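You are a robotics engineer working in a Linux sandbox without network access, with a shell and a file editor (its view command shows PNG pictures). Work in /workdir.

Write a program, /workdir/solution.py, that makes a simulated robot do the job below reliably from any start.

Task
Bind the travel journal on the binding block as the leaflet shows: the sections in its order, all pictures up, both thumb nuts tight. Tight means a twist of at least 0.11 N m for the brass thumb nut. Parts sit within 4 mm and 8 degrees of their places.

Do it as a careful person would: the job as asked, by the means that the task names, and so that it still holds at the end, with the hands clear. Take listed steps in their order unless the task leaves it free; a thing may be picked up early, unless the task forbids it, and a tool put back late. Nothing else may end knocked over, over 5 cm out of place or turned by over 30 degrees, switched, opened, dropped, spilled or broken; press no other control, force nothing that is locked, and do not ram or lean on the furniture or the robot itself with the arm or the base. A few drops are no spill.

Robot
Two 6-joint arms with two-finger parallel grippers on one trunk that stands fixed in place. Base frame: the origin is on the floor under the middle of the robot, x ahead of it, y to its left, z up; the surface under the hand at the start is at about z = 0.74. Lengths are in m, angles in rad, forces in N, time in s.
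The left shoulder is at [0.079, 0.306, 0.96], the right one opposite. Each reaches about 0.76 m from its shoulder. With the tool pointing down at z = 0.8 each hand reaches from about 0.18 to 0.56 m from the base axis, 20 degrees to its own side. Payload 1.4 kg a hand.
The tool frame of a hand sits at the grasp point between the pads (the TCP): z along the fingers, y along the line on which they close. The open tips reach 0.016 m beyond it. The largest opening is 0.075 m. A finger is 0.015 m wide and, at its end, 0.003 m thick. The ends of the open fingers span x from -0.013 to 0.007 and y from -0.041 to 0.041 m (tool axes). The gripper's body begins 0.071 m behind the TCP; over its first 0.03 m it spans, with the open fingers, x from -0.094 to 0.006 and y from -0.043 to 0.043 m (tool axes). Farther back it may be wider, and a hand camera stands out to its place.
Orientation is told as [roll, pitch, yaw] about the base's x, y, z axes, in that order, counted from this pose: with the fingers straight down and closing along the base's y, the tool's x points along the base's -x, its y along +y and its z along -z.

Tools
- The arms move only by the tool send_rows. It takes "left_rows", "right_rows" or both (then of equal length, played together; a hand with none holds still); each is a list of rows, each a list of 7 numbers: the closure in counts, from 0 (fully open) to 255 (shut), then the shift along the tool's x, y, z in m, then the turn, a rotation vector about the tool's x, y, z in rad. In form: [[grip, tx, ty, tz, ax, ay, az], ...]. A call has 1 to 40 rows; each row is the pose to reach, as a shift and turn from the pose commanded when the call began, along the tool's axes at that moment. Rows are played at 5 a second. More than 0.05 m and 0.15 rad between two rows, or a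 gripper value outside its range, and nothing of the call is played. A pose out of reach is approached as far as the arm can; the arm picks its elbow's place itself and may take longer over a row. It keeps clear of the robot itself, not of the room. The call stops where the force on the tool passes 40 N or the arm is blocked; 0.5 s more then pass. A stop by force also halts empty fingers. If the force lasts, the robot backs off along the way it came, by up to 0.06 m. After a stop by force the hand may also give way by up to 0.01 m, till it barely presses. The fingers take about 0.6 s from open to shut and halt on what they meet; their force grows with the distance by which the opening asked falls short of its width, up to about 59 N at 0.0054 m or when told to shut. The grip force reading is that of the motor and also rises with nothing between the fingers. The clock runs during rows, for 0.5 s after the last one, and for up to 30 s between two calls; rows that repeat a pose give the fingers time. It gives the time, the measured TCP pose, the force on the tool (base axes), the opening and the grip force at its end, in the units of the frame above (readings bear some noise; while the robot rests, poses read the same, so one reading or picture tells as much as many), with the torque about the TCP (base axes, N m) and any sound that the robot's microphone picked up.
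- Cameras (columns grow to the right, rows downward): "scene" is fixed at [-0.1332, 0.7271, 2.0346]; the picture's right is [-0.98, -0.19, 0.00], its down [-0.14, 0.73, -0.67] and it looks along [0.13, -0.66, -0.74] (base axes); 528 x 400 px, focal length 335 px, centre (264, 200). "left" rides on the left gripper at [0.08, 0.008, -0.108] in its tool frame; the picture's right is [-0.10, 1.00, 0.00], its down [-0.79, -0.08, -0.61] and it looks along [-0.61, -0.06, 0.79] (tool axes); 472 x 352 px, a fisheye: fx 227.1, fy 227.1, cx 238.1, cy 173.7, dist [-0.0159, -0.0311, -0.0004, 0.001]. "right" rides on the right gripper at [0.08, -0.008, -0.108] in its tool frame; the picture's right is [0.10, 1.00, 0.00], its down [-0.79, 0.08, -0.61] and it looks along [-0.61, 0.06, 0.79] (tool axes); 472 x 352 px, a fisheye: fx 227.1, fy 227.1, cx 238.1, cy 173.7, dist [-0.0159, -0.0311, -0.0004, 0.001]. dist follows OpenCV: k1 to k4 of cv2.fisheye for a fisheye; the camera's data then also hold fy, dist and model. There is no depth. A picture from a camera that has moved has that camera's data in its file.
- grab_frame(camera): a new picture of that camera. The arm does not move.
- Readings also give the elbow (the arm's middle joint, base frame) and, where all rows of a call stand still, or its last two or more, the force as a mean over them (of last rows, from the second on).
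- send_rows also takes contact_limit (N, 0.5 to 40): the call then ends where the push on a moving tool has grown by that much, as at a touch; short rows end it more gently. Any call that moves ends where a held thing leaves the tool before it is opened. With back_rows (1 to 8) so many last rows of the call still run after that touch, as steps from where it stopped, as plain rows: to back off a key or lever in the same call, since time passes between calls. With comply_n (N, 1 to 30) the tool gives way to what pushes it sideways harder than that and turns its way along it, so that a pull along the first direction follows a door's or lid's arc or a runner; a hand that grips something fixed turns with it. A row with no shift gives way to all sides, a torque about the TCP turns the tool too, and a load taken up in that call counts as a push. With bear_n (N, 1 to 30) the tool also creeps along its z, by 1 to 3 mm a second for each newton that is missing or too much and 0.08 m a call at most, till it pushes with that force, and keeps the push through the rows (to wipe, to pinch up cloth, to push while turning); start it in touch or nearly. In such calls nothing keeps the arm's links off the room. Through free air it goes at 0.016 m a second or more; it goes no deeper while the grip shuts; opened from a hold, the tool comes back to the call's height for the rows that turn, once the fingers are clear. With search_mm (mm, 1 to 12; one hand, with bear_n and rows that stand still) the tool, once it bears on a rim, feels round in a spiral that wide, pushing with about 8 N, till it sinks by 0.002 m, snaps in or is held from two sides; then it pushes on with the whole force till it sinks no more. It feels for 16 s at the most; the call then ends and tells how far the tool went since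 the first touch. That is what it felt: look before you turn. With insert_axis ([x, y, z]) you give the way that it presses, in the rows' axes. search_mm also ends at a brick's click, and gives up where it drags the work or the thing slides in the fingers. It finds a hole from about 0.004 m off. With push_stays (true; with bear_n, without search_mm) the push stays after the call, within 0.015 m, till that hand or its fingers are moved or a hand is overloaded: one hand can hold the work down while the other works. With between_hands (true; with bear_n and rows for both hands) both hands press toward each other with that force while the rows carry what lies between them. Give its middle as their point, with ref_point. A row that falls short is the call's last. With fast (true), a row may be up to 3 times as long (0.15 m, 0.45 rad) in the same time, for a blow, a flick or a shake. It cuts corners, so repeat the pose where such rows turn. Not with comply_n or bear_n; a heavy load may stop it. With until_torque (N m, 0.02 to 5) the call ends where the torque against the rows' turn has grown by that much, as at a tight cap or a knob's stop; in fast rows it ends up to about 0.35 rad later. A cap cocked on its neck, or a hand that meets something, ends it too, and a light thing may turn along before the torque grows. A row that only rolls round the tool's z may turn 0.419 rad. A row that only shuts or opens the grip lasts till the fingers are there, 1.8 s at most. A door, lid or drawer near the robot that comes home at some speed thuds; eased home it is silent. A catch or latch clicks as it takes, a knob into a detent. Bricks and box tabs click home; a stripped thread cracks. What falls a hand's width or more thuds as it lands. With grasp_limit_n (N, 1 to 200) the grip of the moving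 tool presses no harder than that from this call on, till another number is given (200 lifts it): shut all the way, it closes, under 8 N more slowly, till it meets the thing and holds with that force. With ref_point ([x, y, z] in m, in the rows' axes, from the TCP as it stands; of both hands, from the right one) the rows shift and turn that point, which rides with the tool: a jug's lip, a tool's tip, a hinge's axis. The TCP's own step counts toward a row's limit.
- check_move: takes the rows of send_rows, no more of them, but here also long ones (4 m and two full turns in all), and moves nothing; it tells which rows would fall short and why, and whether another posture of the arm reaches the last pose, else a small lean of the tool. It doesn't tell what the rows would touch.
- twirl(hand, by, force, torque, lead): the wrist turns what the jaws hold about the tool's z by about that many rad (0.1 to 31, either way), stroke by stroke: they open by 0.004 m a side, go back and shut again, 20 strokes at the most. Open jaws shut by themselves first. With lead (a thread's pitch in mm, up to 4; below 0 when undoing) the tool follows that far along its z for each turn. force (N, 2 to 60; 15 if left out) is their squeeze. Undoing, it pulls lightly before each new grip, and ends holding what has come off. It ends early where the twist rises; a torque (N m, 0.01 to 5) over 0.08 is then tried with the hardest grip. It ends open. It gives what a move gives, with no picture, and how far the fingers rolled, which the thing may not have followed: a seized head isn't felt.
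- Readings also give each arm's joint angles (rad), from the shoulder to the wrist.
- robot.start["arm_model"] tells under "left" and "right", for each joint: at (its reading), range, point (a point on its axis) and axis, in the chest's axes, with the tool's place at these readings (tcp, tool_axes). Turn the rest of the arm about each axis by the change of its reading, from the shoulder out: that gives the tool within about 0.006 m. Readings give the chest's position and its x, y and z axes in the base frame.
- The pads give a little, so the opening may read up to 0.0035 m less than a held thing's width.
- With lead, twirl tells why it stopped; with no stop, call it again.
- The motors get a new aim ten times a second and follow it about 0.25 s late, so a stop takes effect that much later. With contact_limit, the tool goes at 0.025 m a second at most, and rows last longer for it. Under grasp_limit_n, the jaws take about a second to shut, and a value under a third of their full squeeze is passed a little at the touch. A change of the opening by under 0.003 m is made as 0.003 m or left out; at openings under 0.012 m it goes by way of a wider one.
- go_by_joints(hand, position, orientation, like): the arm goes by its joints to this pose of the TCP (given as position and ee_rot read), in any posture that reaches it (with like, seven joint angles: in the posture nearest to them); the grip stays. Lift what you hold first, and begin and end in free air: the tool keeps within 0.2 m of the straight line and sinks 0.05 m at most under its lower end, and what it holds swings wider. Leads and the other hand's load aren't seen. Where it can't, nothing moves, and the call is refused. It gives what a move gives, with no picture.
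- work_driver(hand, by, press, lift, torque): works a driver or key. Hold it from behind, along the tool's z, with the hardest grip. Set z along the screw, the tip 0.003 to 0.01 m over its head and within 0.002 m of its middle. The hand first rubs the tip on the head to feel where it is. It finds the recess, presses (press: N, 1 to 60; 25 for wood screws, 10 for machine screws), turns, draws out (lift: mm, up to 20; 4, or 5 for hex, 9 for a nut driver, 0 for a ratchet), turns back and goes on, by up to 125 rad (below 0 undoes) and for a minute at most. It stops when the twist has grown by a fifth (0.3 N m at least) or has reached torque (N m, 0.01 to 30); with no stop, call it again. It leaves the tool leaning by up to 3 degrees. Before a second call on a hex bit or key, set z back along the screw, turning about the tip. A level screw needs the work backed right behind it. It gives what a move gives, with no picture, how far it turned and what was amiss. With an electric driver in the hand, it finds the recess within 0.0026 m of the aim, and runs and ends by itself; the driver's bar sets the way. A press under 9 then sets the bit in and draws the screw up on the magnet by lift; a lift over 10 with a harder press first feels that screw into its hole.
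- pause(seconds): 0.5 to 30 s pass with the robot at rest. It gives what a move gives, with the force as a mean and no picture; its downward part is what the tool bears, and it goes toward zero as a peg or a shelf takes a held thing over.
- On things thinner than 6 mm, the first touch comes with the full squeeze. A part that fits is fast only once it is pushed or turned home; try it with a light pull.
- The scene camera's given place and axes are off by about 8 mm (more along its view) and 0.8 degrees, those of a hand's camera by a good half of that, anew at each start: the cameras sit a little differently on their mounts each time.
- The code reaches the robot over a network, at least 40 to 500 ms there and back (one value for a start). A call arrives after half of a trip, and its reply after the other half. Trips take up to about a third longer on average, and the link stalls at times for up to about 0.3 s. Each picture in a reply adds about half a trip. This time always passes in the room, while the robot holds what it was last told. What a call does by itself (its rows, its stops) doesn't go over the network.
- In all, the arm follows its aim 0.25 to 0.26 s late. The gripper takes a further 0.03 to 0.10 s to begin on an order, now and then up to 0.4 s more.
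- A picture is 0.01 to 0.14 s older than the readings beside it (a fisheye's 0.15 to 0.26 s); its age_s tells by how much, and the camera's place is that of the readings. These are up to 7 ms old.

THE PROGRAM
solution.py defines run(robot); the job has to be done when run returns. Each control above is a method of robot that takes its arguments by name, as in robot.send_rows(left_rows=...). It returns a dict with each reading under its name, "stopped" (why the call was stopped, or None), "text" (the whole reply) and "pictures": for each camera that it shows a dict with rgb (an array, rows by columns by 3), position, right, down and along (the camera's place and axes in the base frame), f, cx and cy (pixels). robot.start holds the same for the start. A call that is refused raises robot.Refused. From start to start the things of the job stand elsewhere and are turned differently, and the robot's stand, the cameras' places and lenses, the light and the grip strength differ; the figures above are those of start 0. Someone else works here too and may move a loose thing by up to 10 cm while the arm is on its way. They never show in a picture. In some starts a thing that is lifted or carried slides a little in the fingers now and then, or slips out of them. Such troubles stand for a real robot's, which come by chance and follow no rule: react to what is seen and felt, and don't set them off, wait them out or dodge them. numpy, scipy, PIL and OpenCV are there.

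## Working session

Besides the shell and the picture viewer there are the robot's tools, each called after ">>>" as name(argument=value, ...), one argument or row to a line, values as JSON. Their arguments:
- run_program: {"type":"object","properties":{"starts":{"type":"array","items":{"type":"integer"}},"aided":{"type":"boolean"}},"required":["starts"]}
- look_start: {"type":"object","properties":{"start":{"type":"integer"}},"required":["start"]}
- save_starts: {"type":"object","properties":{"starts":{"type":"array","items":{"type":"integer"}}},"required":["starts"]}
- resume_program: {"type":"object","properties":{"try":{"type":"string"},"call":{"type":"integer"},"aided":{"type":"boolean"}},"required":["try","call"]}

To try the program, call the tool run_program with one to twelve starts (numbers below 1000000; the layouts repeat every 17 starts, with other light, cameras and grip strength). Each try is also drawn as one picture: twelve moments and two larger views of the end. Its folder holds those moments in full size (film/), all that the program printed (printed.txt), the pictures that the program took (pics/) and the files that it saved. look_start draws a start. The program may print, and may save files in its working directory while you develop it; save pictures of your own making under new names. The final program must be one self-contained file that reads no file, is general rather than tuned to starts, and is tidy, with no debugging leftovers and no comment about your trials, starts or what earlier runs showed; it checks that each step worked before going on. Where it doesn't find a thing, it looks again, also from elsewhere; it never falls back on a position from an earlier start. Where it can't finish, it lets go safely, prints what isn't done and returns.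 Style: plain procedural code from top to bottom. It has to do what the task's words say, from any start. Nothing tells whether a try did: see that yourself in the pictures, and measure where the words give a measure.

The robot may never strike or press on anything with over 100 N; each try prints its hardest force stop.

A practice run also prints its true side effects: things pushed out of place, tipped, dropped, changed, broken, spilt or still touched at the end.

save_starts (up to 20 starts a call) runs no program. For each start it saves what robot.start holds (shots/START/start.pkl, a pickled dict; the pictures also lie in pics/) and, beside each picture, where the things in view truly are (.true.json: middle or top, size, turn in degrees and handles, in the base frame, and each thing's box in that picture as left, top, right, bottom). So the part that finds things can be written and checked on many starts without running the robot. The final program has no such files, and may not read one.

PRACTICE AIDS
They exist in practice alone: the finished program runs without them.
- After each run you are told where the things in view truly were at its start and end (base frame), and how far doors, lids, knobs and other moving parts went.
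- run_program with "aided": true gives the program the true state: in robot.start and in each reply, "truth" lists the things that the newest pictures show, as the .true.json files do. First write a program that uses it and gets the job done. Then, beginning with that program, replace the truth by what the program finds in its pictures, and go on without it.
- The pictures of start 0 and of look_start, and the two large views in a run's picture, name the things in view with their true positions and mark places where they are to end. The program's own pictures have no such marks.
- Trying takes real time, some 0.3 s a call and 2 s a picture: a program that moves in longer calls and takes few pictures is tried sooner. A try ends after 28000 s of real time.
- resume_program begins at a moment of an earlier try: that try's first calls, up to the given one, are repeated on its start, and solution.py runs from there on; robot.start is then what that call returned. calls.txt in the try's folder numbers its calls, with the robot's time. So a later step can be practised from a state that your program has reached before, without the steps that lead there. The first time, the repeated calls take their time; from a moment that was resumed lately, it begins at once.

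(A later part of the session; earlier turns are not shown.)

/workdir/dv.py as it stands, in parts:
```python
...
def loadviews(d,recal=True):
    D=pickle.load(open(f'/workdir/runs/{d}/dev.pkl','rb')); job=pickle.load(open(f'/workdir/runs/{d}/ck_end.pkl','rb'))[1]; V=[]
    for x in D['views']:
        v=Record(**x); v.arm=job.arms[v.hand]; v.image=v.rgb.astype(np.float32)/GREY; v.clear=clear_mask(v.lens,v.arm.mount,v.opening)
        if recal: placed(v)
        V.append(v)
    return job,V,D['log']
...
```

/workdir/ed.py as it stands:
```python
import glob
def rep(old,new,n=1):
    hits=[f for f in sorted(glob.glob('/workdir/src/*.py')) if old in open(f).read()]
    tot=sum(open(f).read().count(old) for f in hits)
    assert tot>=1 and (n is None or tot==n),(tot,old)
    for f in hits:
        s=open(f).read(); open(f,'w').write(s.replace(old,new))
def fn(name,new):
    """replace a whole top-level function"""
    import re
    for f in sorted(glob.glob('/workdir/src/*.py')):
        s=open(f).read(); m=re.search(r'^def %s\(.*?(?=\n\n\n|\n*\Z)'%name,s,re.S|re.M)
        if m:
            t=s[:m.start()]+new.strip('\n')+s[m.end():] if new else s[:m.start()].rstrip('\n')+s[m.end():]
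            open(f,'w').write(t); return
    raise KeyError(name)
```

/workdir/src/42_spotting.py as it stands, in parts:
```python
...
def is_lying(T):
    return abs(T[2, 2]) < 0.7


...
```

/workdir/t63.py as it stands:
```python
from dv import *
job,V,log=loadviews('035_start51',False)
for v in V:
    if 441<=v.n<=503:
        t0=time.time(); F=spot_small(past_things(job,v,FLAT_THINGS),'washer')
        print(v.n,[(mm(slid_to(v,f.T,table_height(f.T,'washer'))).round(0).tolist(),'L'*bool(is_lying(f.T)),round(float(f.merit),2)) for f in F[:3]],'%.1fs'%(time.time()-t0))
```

```bash
cd /workdir && python - <<'E'
from ed import *
rep('    return abs(T[2, 2]) < 0.7\n','    return bool(abs(T[2, 2]) < 0.7)\n')
E
python t63.py; python - <<'E'
from dv import *
job,V,log=loadviews('035_start51',False)
print([t for t in V[-30].truth if 'washer' in t['name']], [t for v in V if v.n==448 for t in v.truth if 'washer' in t['name']])
E
```

```text
441 [([448.0, -48.0, 749.0, 78.0], 'L', 0.88), ([479.0, -196.0, 742.0, -0.0], '', 0.64), ([562.0, -195.0, 742.0, 0.0], '', 0.62)] 0.2s
443 [([450.0, -50.0, 749.0, 50.0], 'L', 0.82), ([449.0, -51.0, 742.0, 0.0], '', 0.57), ([663.0, -78.0, 742.0, -0.0], '', 0.52)] 0.2s
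445 [([451.0, -49.0, 749.0, -118.0], 'L', 0.83), ([644.0, -305.0, 742.0, -0.0], '', 0.52), ([648.0, -205.0, 742.0, -0.0], '', 0.51)] 0.2s
448 [([378.0, -370.0, 742.0, -0.0], '', 0.95), ([456.0, -49.0, 749.0, -112.0], 'L', 0.62), ([513.0, -191.0, 742.0, 0.0], '', 0.45)] 0.2s
451 [([452.0, -50.0, 749.0, -124.0], 'L', 0.95), ([376.0, -101.0, 742.0, -0.0], '', 0.55), ([390.0, -96.0, 742.0, 0.0], '', 0.45)] 0.2s
453 [([451.0, -49.0, 749.0, -103.0], 'L', 0.72), ([585.0, -198.0, 749.0, -54.0], 'L', 0.67), ([383.0, 8.0, 742.0, -0.0], '', 0.58)] 0.3s
455 [([450.0, -50.0, 749.0, 47.0], 'L', 0.84), ([356.0, -2.0, 742.0, 0.0], '', 0.48), ([648.0, -206.0, 742.0, -0.0], '', 0.48)] 0.3s
459 [([451.0, -49.0, 749.0, -116.0], 'L', 0.83), ([532.0, -385.0, 749.0, 4.0], 'L', 0.62), ([382.0, -398.0, 749.0, -18.0], 'L', 0.56)] 0.4s
463 [([453.0, -50.0, 749.0, 102.0], 'L', 0.74), ([535.0, 139.0, 742.0, -0.0], '', 0.48), ([408.0, -89.0, 742.0, -0.0], '', 0.45)] 0.2s
465 [([453.0, -49.0, 749.0, 77.0], 'L', 0.87), ([346.0, -4.0, 742.0, -0.0], '', 0.67), ([365.0, -96.0, 742.0, -0.0], '', 0.61)] 0.3s
467 [([451.0, -49.0, 749.0, 57.0], 'L', 0.89), ([649.0, -206.0, 742.0, -0.0], '', 0.52), ([676.0, 26.0, 749.0, -87.0], 'L', 0.5)] 0.3s
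470 [([338.0, -196.0, 742.0, -0.0], '', 0.54), ([453.0, -48.0, 749.0, 30.0], 'L', 0.53), ([358.0, -196.0, 742.0, -0.0], '', 0.43)] 0.2s
482 [([450.0, -55.0, 742.0, -0.0], '', 0.7), ([390.0, -97.0, 742.0, -0.0], '', 0.64), ([366.0, -105.0, 742.0, 0.0], '', 0.58)] 0.2s
485 [([670.0, -74.0, 742.0, 0.0], '', 0.64), ([388.0, 12.0, 742.0, -0.0], '', 0.55), ([414.0, -92.0, 742.0, -0.0], '', 0.52)] 0.2s
487 [([448.0, -50.0, 749.0, 41.0], 'L', 0.68), ([348.0, -2.0, 742.0, -0.0], '', 0.46), ([292.0, -109.0, 749.0, -13.0], 'L', 0.46)] 0.3s
489 [([450.0, -48.0, 742.0, -0.0], '', 0.8), ([277.0, -103.0, 749.0, 180.0], 'L', 0.65), ([335.0, -8.0, 742.0, 0.0], '', 0.57)] 0.2s
492 [([449.0, -49.0, 749.0, 38.0], 'L', 0.67), ([322.0, -206.0, 742.0, -0.0], '', 0.58), ([368.0, -101.0, 742.0, 0.0], '', 0.58)] 0.2s
495 [([451.0, -50.0, 742.0, -0.0], '', 0.83), ([373.0, -0.0, 742.0, 0.0], '', 0.55), ([322.0, -311.0, 742.0, 0.0], '', 0.48)] 0.2s
497 [([209.0, -115.0, 749.0, 163.0], 'L', 0.58), ([361.0, -109.0, 742.0, 0.0], '', 0.55), ([329.0, -8.0, 742.0, -0.0], '', 0.52)] 0.2s
499 [([448.0, -51.0, 749.0, 34.0], 'L', 0.9), ([436.0, -391.0, 742.0, -0.0], '', 0.52), ([419.0, -86.0, 742.0, 0.0], '', 0.48)] 0.2s
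501 [([449.0, -50.0, 749.0, 86.0], 'L', 0.86), ([339.0, -7.0, 742.0, -0.0], '', 0.61), ([689.0, 29.0, 742.0, 0.0], '', 0.48)] 0.3s
503 [([461.0, 127.0, 749.0, 25.0], 'L', 0.67), ([259.0, -52.0, 749.0, 22.0], 'L', 0.54), ([385.0, -98.0, 742.0, -0.0], '', 0.52)] 0.4s
[{'name': 'leather washer', 'centre': [0.485, -0.388, 0.758], 'size': [0.018, 0.018, 0.005], 'yaw': 90.0, 'tilt': 0, 'foot_top_z': [0.756, 0.761]}, {'name': 'leather washer', 'centre': [0.448, -0.051, 0.748], 'size': [0.018, 0.018, 0.005], 'yaw': -60.0, 'tilt': 90, 'foot_top_z': [0.737, 0.76]}] [{'name': 'leather washer', 'centre': [0.485, -0.388, 0.758], 'size': [0.018, 0.018, 0.005], 'yaw': 90.0, 'tilt': 0, 'foot_top_z': [0.756, 0.761]}, {'name': 'leather washer', 'centre': [0.451, -0.049, 0.748], 'size': [0.018, 0.018, 0.005], 'yaw': -32.0, 'tilt': 90, 'foot_top_z': [0.737, 0.76]}]
```

```bash
cd /workdir && ls && wc -l src/*.py
```

```text
__pycache__
a.py
ba.py
build.py
bv.py
bv2.py
bv3.py
camtrue.pkl
cj.py
cols.pkl
crop.py
d1.txt
d2.txt
data.py
dev.py
dry.py
dry.sh
dry2.py
dv.py
e1.py
e10.py
e11.py
e12.py
e13.py
e14.py
e15.py
e16.py
e17.py
e18.py
e2.py
e3.py
e30.py
e4.py
e5.py
e6.py
e7.py
e8.py
e9.py
ed.py
ev.py
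ev2.py
fb.pkl
fb.py
fb2.py
fb3.py
fingercal.py
fingercal2.py
fr.py
harness.py
hd.py
keep.py
keep2.py
kin.py
l4.py
l4b.py
lay.pkl
lay.py
lg.py
mksurv.py
mont.py
obs.pkl
old
oor.py
ov.py
pics
pl.pkl
pl.py
pl2.py
pl3.py
pl4.py
qs.py
rect.pkl
runs
shots
sight.pkl
solution.py
src
src_bak_035
st.sh
start0
surv
sv.py
t1.py
t2.py
t3.py
t30.py
t31.py
t32.py
t33.py
t34.py
t35.py
t36.pkl
t36.py
t4.py
t40.py
t41.py
t42.py
t43.py
t44.py
t45.py
t46.py
t47.py
t48.py
t49.py
t5.py
t50.py
t51.py
t52.py
t53.py
t54.py
t55.py
t56.py
t6.py
t60.py
t61.py
t62.py
t63.py
t7.py
t8.py
t9.py
tips.py
tr.sh
truth.py
tt.py
v
vis.py
x1.py
x2.py
x_bar.py
   156 src/10_geometry.py
   321 src/20_camera.py
   297 src/30_arms.py
   232 src/40_models.py
   206 src/42_spotting.py
   173 src/45_travel.py
   182 src/50_survey.py
   233 src/52_finding.py
   314 src/55_grasps.py
   216 src/60_handling.py
   296 src/70_steps.py
    95 src/80_screwing.py
    38 src/90_run.py
  2759 total
```

```bash
cd /workdir && cat src/42_spotting.py
```

```text
# ---------------------------------------------------------------- spotting the small parts

TRAY_Z, BOARD_Z, PEG_Z = 0.744, 0.748, 0.756
LYING_BAR = pose((0, 0, 0.009), turn((0, np.radians(97), 0)))
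LYING_RING = pose(R=turn((0, np.pi / 2, 0)))
BAR_INSIDE = np.vstack([patch(-0.005, 0.005, -0.022, 0.022, 0.01) + (0, 0, 0.003),
                        [(0, y, z) for y in (POST_Y, -POST_Y) for z in np.linspace(0.014, 0.054, 6)]])
BAR_OUTSIDE = np.vstack([border(-0.015, 0.015, -0.033, 0.033, 0.015), [(0, y, 0.068) for y in (POST_Y, -POST_Y)],
                         [(0, y, z) for y in (-0.028, 0, 0.028) for z in (0.03, 0.05)]])
STANDING = np.array([0.004, 0.004, 0.002, 0.005, 0.005, 0.08])


def is_lying(T):
    return bool(abs(T[2, 2]) < 0.7)


def step_up(x):
    return np.clip(0.5 + x, 0, 1)


def brass_share(image):
    """How surely each pixel shows brass rather than wood, paint or the table."""
    red = image[..., 0] + 0.02
    green, depth = image[..., 1] / red, (1.25 * image[..., 1] - image[..., 2]) / red
    return (step_up((depth - 0.545) / 0.06) * step_up((0.95 - green) / 0.08) * step_up((green - 0.585) / 0.05)
            * step_up((red - 0.4) / 0.2)).astype(np.float32)


def leather_share(image):
    """How surely each pixel shows the washers' tan, which bare wood has too."""
    green, blue = (image[..., k] / (image[..., 0] + 0.02) for k in (1, 2))
    return (step_up((green - 0.68) / 0.06) * step_up((0.92 - green) / 0.06) * step_up((0.68 - blue) / 0.1)).astype(np.float32)


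def ring(radius, z, count=10):
    angles = np.arange(count) * 2 * np.pi / count
    return np.stack([radius * np.cos(angles), radius * np.sin(angles), np.full(count, z)], 1)


def blobs_of(view, material):
    """Where a picture shows a material; the middle pixel of each patch of it nearby, and its area in square millimetres."""
    share = cv2.GaussianBlur(material(view.image), (0, 0), 1.0) * view.clear
    _, _, stats, middles = cv2.connectedComponentsWithStats((share > 0.4).astype(np.uint8))
    away = np.linalg.norm(on_plane(view, middles[1:], BOARD_Z) - view.T[:3, 3], axis=1)
    areas = stats[1:, cv2.CC_STAT_AREA] * (1000 * away / view.lens.f) ** 2
    return share, [(pixel, area) for pixel, area, d in zip(middles[1:], areas, away) if d < 0.42 and 25 < area < 3000]


def dark_spots(view, z):
    """Places at this height where a dark spot has a brighter, warm ring all round it."""
    plan = from_above(view, z, 0.001, farthest=0.36)
    grey = cv2.GaussianBlur(plan.image.sum(-1), (0, 0), 1.0)
    steps = np.round(ring(5.5, 0, 8)[:, :2]).astype(int)
    around = np.sort([np.roll(grey * plan.clear, step, (0, 1)) for step in steps], 0)
    warm = cv2.blur(plan.image[..., 0] - plan.image[..., 2], (11, 11)) > 0.2
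    depth = (around[1] - cv2.blur(grey, (3, 3))) / (around[4] + 0.3) * warm * (around[0] > 0) * plan.clear
    peaks = np.argwhere((depth > 0.04) & (depth == cv2.dilate(depth, np.ones((9, 9), np.uint8))))
    return [plan.points[i, j] for i, j in sorted(peaks.tolist(), key=lambda at: -depth[at[0], at[1]])[:12]]


def bar_guesses(view, share, pixel):
    """The standing and the lying pose that best cover a patch of brass."""
    guesses = []
    places = on_plane(view, pixel, TABLE_Z + 0.01) + patch(-0.035, 0.035, -0.035, 0.035, 0.0035) - 0.01 * UP
    for stance, span in ((np.eye(4), np.pi), (LYING_BAR, 2 * np.pi)):
        best = []
        for yaw in np.arange(0, span, np.pi / 15):
            T = flat_pose(0, 0, 0, yaw) @ stance
            inside, outside = (sample(share, project(view, places[:, None] + apply(T, points))).mean(1)
                               for points in (BAR_INSIDE, BAR_OUTSIDE))
            score = inside - 0.6 * outside
            best.append((score.max(), shifted(T, places[score.argmax()])))
        score, T = max(best, key=lambda b: b[0])
        guesses += [T] if score > 0.25 else []
    return guesses


def small_guesses(view, kind):
    share, blobs = blobs_of(view, leather_share if kind == "washer" else brass_share)
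    if kind == "bar":
        return [T for pixel, area in blobs if area > 120 for T in bar_guesses(view, share, pixel)]
    radius, half = RING_SIZE[kind]
    middles = [on_plane(view, pixel, TABLE_Z + radius) for pixel, area in blobs if 60 * (kind == "washer") < area < 500]
    yaws = np.arange(0, np.pi, np.pi / (8 if kind == "washer" else 4))
    guesses = [pose(p - UP * half) for p in dark_spots(view, (PEG_Z if kind == "washer" else TABLE_Z) + 2 * half)]
    return guesses + [pose(p) for p in middles] + [flat_pose(*p, yaw) @ LYING_RING for p in middles for yaw in yaws]


def material_fit(view, T, kind):
    """How well the colours on and round a small part at this pose suit it, from 0 to 1."""
    def shown(points):
        pixels = project(view, apply(T, points))
        return sample(view.image, pixels)[sample(view.clear, pixels) > 0.99]

    eye = apply(inverse(T), view.T[:3, 3])
    if kind == "bar":
        inside, outside = shown(BAR_INSIDE), shown(BAR_OUTSIDE)
    else:
        radius, half = RING_SIZE[kind]
        side = ring(radius, 0, 24)
        inside = shown(np.vstack([ring(0.69 * radius, np.copysign(half, eye[2]))]
                                 + [side[unit(side) @ unit(eye * (1, 1, 0)) > 0.6]] * (kind == "nut" or is_lying(T))))
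        outside = shown(ring(2 * radius, 0))
    if len(inside) < 4 or len(outside) < 4:
        return 0.0
    if kind == "washer":
        red, green, blue = np.median(inside, 0)
        tan = step_up((green / red - 0.69) / 0.06) * step_up((0.73 - blue / red) / 0.1)
        return tan * (1 - brass_share(inside).mean())
    glare = 0.7 * (inside[:, 1] * GREY > 215)
    return float(np.clip(1.5 * (np.maximum(brass_share(inside), glare).mean() - brass_share(outside).mean()), 0, 1))


def fit_small(view, T, kind, spread=STANDING):
    """Fits a small part's outline; its merit, from 0 to 1, counts edges and colours."""
    spread = np.r_[spread[:5], 0.3] if is_lying(T) and kind != "bar" else spread
    scale = view.lens.f / np.linalg.norm(T[:3, 3] - view.T[:3, 3])
    fit = fit_outline(view, T, outline_of(kind), spread, (max(0.004 * scale, 3), max(0.0025 * scale, 2.5), 2, 2))
    fit.merit = fit.support * material_fit(view, fit.T, kind) * min(fit.seen / 0.8, 1) if fit.count else 0.0
    return fit


def spot_small(view, kind):
    """All that looks like a bar, a nut or a washer in a picture, the likeliest first."""
    found = []
    for fit in sorted((fit_small(view, T, kind) for T in small_guesses(view, kind)), key=lambda fit: -fit.merit):
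        if fit.merit > 0.3 and all(distance(fit.T, other.T) > 0.012 for other in found):
            found.append(fit)
    return found


def slid_to(view, T, z):
    """The pose moved along the line of sight to this height."""
    ray = T[:3, 3] - view.T[:3, 3]
    return shifted(T, ray * (z - T[2, 3]) / ray[2])


def table_height(T, kind):
    """The height of a small part's frame when it rests on the table in this stance."""
    lying, standing = (LYING_BAR[2, 3], 0) if kind == "bar" else RING_SIZE[kind]
    return TABLE_Z + (lying if is_lying(T) else standing)


def agreed_places(sightings, kind):
    """Poses at which the lines of sight of several views meet, each with its weight, the weightiest first."""
    places = []
    while sightings and len(places) < 5:
        eyes = np.array([view.T[:3, 3] for view, _ in sightings])
        rays = unit(np.array([fit.T[:3, 3] for _, fit in sightings]) - eyes)
        merits = np.array([fit.merit for _, fit in sightings]) ** 3
        options = []
        for view, fit in sightings:
            for rise in np.arange(0, 0.075, 0.001):
                T = slid_to(view, fit.T, table_height(fit.T, kind) + rise)
                misses = np.linalg.norm(np.cross(T[:3, 3] - eyes, rays), axis=1)
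                weight = merits @ np.exp(-0.5 * (misses / 0.002) ** 2) * (1 - 3 * rise) + 0.3 * fit.merit ** 3
                options.append(Record(T=T, weight=weight, misses=misses))
        places.append(max(options, key=lambda option: option.weight))
        sightings = [s for s, miss in zip(sightings, places[-1].misses) if miss > 0.008]
    return places


def brass_crossings(views):
    """Points at which the lines of sight to large patches of brass meet; those seen most often come first."""
    lines = [(view.T[:3, 3], view.T[:3, :3] @ rays_of(view.lens, pixel))
             for view in views for pixel, area in blobs_of(view, brass_share)[1] if area > 200]
    points = [eye + ray * (z - eye[2]) / ray[2] for eye, ray in lines if ray[2] < -0.3 for z in TABLE_Z + np.arange(0, 0.1, 0.003)]
    weights = [sum(np.exp(-0.5 * (np.linalg.norm(np.cross(point - eye, ray)) / 0.006) ** 2) for eye, ray in lines) for point in points]
    crossings = []
    for k in np.argsort(weights)[::-1]:
        if weights[k] > 1.5 and all(np.linalg.norm(points[k] - other) > 0.05 for other in crossings):
            crossings.append(points[k])
    return crossings


def tumbled_bar(views, middle):
    """The pose, at whatever slant, at which a bar round this point suits the views best, with its merit."""
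    views = sorted(views, key=lambda view: np.linalg.norm(view.T[:3, 3] - middle) - sample(view.clear, project(view, middle)))[:4]
    shares = [np.where(view.clear > 0, brass_share(view.image), np.float32(0.3)) for view in views]
    centre, chance = pose(0.018 * UP), np.random.default_rng(0)
    poses = np.array([pose(middle, R) for R in Rotation.random(40, random_state=0).as_matrix()])[:, None]
    for step in (3, 1, 1, 1, 0.7, 0.7, 0.5, 0.5, 0.3, 0.3, 0.2, 0.2):
        steps = chance.normal(size=(80, 6)) * np.repeat((0.003 * min(step, 1), 0.2 * step), 3) * (np.arange(80) > 0)[:, None]
        poses, cover = poses @ np.array([nudged(np.eye(4), each) for each in steps]), 0
        for view, share in zip(views, shares):
            soft = cv2.GaussianBlur(share, (0, 0), 1 + 2.5 * min(step, 1))
            inside, outside = (sample(soft, project(view, apply(poses @ inverse(centre), points))).mean(-1)
                               for points in (BAR_INSIDE, BAR_OUTSIDE))
            cover = cover + inside - 0.6 * outside
        poses = np.take_along_axis(poses, cover.argmax(1)[:, None, None, None], 1)
    options = [fit_in_views(views, T @ inverse(centre), "bar") for T in poses[np.argsort(-cover.max(1))[:6], 0]]
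    return max(options, key=lambda option: option.merit)


def fit_in_views(views, T, kind):
    """Fits a small part's pose to several views at once; its merit is the mean of the better views."""
    spread = np.repeat((0.002, 0.06), 3)
    for _ in range(3):
        fits = [fit_small(view, T, kind, spread) for view in views]
        weights = [fit.merit ** 2 * fit.info @ np.linalg.inv(np.eye(6) + 2 * POSE_NOISE @ fit.info) for fit in fits]
        pull = sum(weight @ difference(fit.T, T) for weight, fit in zip(weights, fits))
        T = nudged(T, np.linalg.solve(sum(weights) + np.diag(spread ** -2.0), pull))
    merits = sorted(fit_small(view, T, kind).merit for view in views)
    return Record(T=T, merit=np.mean(merits[-3:]))
```

```bash
cd /workdir && cat src/52_finding.py
```

```text
# ---------------------------------------------------------------- looking again

def fits_well(fit, seen=0.4):
    return fit.support > 0.6 and fit.seen > seen


def has_moved(before, now, leeway=1.0):
    return distance(before, now) > 0.004 * leeway or abs(wrap(yaw_of(before) - yaw_of(now))) > 0.02 * leeway


def lean_of(T):
    return np.arccos(np.clip(T[2, 2], -1, 1))


def hole_contrast(view, T):
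    """How much a plate's holes stand out from it, or None if they are out of sight."""
    contrasts = []
    for hole in HOLES:
        inner, outer = (colour_at(view, apply(T, hole + ring(radius, 0))) for radius in (0.0015, 0.006))
        if inner is not None and outer is not None:
            contrasts.append(np.linalg.norm(inner - outer) / (np.linalg.norm(outer) + 20))
    return np.mean(contrasts) if contrasts else None


def holes_first(view, T):
    """The pose of a plain plate, turned round if its holes show at the other end."""
    turned = T @ flat_pose(0, 0, 0, np.pi)
    here, there = hole_contrast(view, T), hole_contrast(view, turned)
    return turned if here is not None and there is not None and there > 2 * here + 0.08 else T


def see(job, view, name, outline=None, seen=0.4):
    """A thing's pose as this view has it, if it is about where it was last; the arms learn from the sighting."""
    thing, outline = job.things[name], outline or outline_of(name)
    if name not in FLAT_THINGS:
        fit = fit_small(view, thing.T, kind_of(name), STANDING * (0.5, 0.5, 0.5, 1, 1, 1))
        if fit.merit < 0.4 and (fit.support < 0.7 or fit.seen < 0.8):
            return None
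        return slid_to(view, fit.T, thing.T[2, 3]) if thing.level else fit.T
    fit = fit_flat(view, thing.T, outline, LEVEL if thing.level else 2 * CLOSE)
    if not thing.level:
        return fit.T if fits_well(fit, seen) else None
    moved = has_moved(thing.T, fit.T)
    if moved and (fit.support < 0.8 or fit.seen < 0.45):
        fit, moved = fit_outline(view, thing.T, outline, LEVEL, (5, 3, 2, 2)), False
    if not fits_well(fit, seen) or (not moved and has_moved(thing.T, fit.T, 1.6)):
        return None
    free = fit_outline(view, fit.T, outline, 3 * CLOSE, (3, 2))
    if moved:
        thing = job.things[name] = thing_at(levelled(fit.T, thing.T[2, 3]), level=True)
    note_sighting(job, view, free, thing)
    calibrate(job, 1)
    T = inverse(view.T) @ fit.T
    fit = fit_outline(placed(view), levelled(view.T @ T, (view.T @ T)[2, 3]), outline, LEVEL, (3, 2))
    return levelled(fit.T, fit.T[2, 3])


def over_block(job, T):
    return (np.abs(apply(inverse(job.things["block"].T), T[:3, 3])[:2]) < BLOCK_HALF).all()


def spot_on_block(job, view, kind):
    """The small parts that lie on top of the block or of its stack."""
    rise = UP * (BLOCK_Z + stack_height(job) - (PEG_Z if kind == "washer" else TABLE_Z))
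    fits = spot_small(Record(**{**vars(view), "T": shifted(view.T, -rise)}), kind)
    for fit in fits:
        fit.T = shifted(fit.T, rise)
    return [fit for fit in fits if over_block(job, fit.T)]


def resting(job, T, name):
    """A small part's pose, moved to the nearest height at which such a part rests there, unless it leans on something."""
    if 0.25 < abs(T[2, 2]) < 0.99:
        return T
    floors, reach = (TABLE_Z, BOARD_Z), 0.0045
    if name in WASHERS and not is_lying(T):
        floors, reach = ((TABLE_Z, BOARD_Z, PEG_Z), reach) if name in job.handled else ((TABLE_Z, PEG_Z), 0.008)
    if any((np.abs(apply(inverse(rest), T[:3, 3])[:2]) < rest_boxes(plate)[0][1][:2]).all() for plate, rest in job.rests.items()):
        floors = (TRAY_Z, REST_Z)
    if over_block(job, T):
        floors = (BLOCK_Z + BLOCK_BASE, BLOCK_Z + stack_height(job))
    steps = np.array(floors) - TABLE_Z + table_height(T, kind_of(name)) - T[2, 3]
    step = steps[np.abs(steps).argmin()]
    return shifted(T, UP * step) if abs(step) < reach else T


def has_room(job, T, name):
    """Whether a small part could be there: within reach, not in the air and not inside another thing."""
    middle = apply(T, corners_of(name).mean(0, keepdims=True))
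    boxes = obstacles(job, [name], rests=False)
    under = np.r_[middle[0, :2], apply(T, corners_of(name))[:, 2].min() - 0.025]
    borne_up = under[2] < TABLE_Z or clearance(boxes, under[None])[0] < 0.02
    return middle[0, 0] < 0.77 and abs(middle[0, 1]) < 0.62 and borne_up and clearance(boxes, middle)[0] > 0


def sized_bar(job, sightings, T):
    """The bar's pose at T, or at another height if its size in the views suits that better."""
    guesses = [T] + [slid_to(view, fit.T, resting(job, fit.T, "bar")[2, 3]) for view, fit in sightings]
    options = [[fit_small(view, T, "bar", (0.001, 0.001, 0.0005, 0.01, 0.01, 0.03)) for view, _ in sightings] for T in guesses]
    first, second = max(options, key=lambda fits: sum(fit.merit for fit in fits))
    return between(first.T, second.T, 0.5)


def inspect_small(job, name):
    """Looks at a small part from two sides; False if it is not to be seen near its last place."""
    kind, thing, sightings = kind_of(name), job.things[name], []
    others = [other for other in job.things if other != name and other not in FLAT_THINGS]
    for swing in (-0.75, 0.75, 0):
        middle = apply(thing.T, corners_of(name).mean(0))
        view = past_things(job, look_at(job, middle, 0.07 if kind == "bar" else 0.05, swing), others)
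        fits = [fit_small(view, thing.T, kind)] + spot_small(past_things(job, view, FLAT_THINGS), kind)
        fits += spot_on_block(job, view, kind) if over_block(job, thing.T) else []
        fit = max(fits, key=lambda fit: fit.merit - 2 * distance(fit.T, thing.T))
        if fit.merit > 0.5 and distance(fit.T, thing.T) < 0.16:
            sightings.append((view, fit))
            place = agreed_places(sightings, kind)[0]
            agreed = (place.misses < 0.0065).sum() > 1
            thing.T = resting(job, place.T if agreed else fit.T, name)
            if agreed and has_room(job, thing.T, name):
                if kind == "bar":
                    thing.T = resting(job, sized_bar(job, sightings[-2:], thing.T), name)
                return True
        elif not sightings and swing > 0:
            break
    return False


def plate_places(view, name, heights):
    """The poses at which a picture shows this plate."""
    fits = [spot_flat(view, name, z, 2 * ROUGH) for z in heights]
    return sorted([fit for fit in fits if fit], key=lambda fit: -fit.count)


def inspect_plate(job, name):
    """Looks at a plate from above; False if it is not to be seen near its last place."""
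    for swing in (0, 0.75):
        last = job.things[name].T
        view = look_at(job, last[:3, 3], 0.09, swing)
        fits = [fit_outline(view, last, outline_of(name), ROUGH, (10, 7, 5, 3, 2, 2))]
        if fits[0].support < 0.9 or fits[0].seen < 0.55:
            fits += plate_places(view, name, (last[2, 3], REST_Z + thickness(name)))
            fits += [fit_flat(view, levelled(fit.T, last[2, 3]), outline_of(name), 1.5 * CLOSE) for fit in fits if fit.support > 0.4]
        fit = max(fits, key=worth)
        if fit.support > 0.65 and fit.seen > 0.55:
            T = holes_first(view, fit.T) if name == "back" else fit.T
            tops = [floor + thickness(name) for floor in (REST_Z, TABLE_Z) if abs(floor + thickness(name) - T[2, 3]) < 0.0045]
            level = bool(tops) and lean_of(T) < 0.03
            job.things[name] = thing_at(levelled(T, tops[0]) if level else T, level)
            if distance(T, last) < 0.05:
                return True
    return False


def views_round(job, point):
    return [look_at(job, point + offset, 0.12, swing) for offset, swing in (
        ((0, 0, 0), 0), ((-0.03, 0.06, 0), 1.1), ((-0.03, -0.06, 0), -1.1), ((-0.1, 0, 0), 0))]


def likely_places(job, views, name):
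    if name in PAINTS:
        fits = [fit for view in views for fit in plate_places(view, name, (TABLE_Z + 0.01, BLOCK_Z + 0.015))]
        return [fit.T for fit in sorted(fits, key=lambda fit: -fit.count)[:2]]
    kind, parts = kind_of(name), [other for other in job.things if other not in FLAT_THINGS]
    places = small_places(job, views, kind, list(job.things))[:2] + small_places(job, views, kind, parts)[:2]
    places += agreed_places([(view, fit) for view in views for fit in spot_on_block(job, past_things(job, view, parts), kind)], kind)[:1]
    if kind == "bar":
        tumbled = [tumbled_bar(views, middle) for middle in brass_crossings(views)[:8]]
        places += [Record(T=bar.T, weight=3 * bar.merit ** 3) for bar in tumbled]
    likely = []
    for place in sorted(places, key=lambda place: -place.weight):
        if place.weight > 0.4 and has_room(job, place.T, name) and all(distance(place.T, T) > 0.01 for T in likely):
            likely.append(place.T)
    return likely


def find(job, name):
    """Makes sure where a thing is: it looks where the thing was, then round that place, then everywhere."""
    inspect = inspect_plate if name in PAINTS else inspect_small
    if name in job.things and (job.things[name].sure or inspect(job, name)):
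        job.things[name].sure = True
        return
    last = job.things.pop(name, None)
    for search in range(0 if last else 1, 3):
        views = survey_views(job, (0.05 * (search - 1), 0, 0)) if search else views_round(job, np.r_[last.T[:2, 3], REST_Z])
        for T in likely_places(job, views, name):
            job.things[name] = thing_at(T, sure=False)
            if inspect(job, name):
                job.things[name].sure = True
                return
            del job.things[name]
    raise RuntimeError("the %s is not to be found" % name)


def stack_height(job):
    return sum(thickness(name) for name, thing in job.things.items() if name in PAINTS and thing.on_block is not None)


def note_on_block(job, name, T):
    """Notes that a part has its place, given in the block's frame."""
    job.things[name] = thing_at(job.things["block"].T @ T)
    job.things[name].on_block = T


def see_block(job, view):
    """The block's pose as this view has it; what lies on the block goes with it."""
    loaded = "bar" in job.things and job.things["bar"].on_block is not None
    clear = past_load(view)
    if loaded:
        clear = without(clear, apply(job.things["block"].T, box_corners((-0.087, -0.031, 0), (0.087, 0.031, stack_height(job)))))
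    B = see(job, clear, "block", block_outline(not loaded), 0.12)
    placed(view)
    for thing in job.things.values():
        if thing.on_block is not None:
            thing.T = job.things["block"].T @ thing.on_block
    return B


def find_block(job):
    """Finds the block again, by the top plate once it bears one."""
    stack = [name for name, thing in job.things.items() if name in PAINTS and thing.on_block is not None]
    top = max(stack, key=lambda name: job.things[name].on_block[2, 3]) if stack else "block"
    for swing, away in ((0, 0.1), (0.75, 0.14), (-0.75, 0.14)):
        view = look_at(job, job.things[top].T[:3, 3], away, swing)
        if see_block(job, view) is not None:
            job.things["block"].sure = True
            return
        fit = spot_flat(view, top, job.things[top].T[2, 3], CLOSE)
        if fit:
            turned = abs(wrap(yaw_of(fit.T) - yaw_of(job.things["block"].T))) > np.pi / 2
            job.things["block"] = thing_at(levelled(fit.T @ flat_pose(0, 0, 0, np.pi * turned), BLOCK_Z), level=True)
    raise RuntimeError("the block is not to be found")
```

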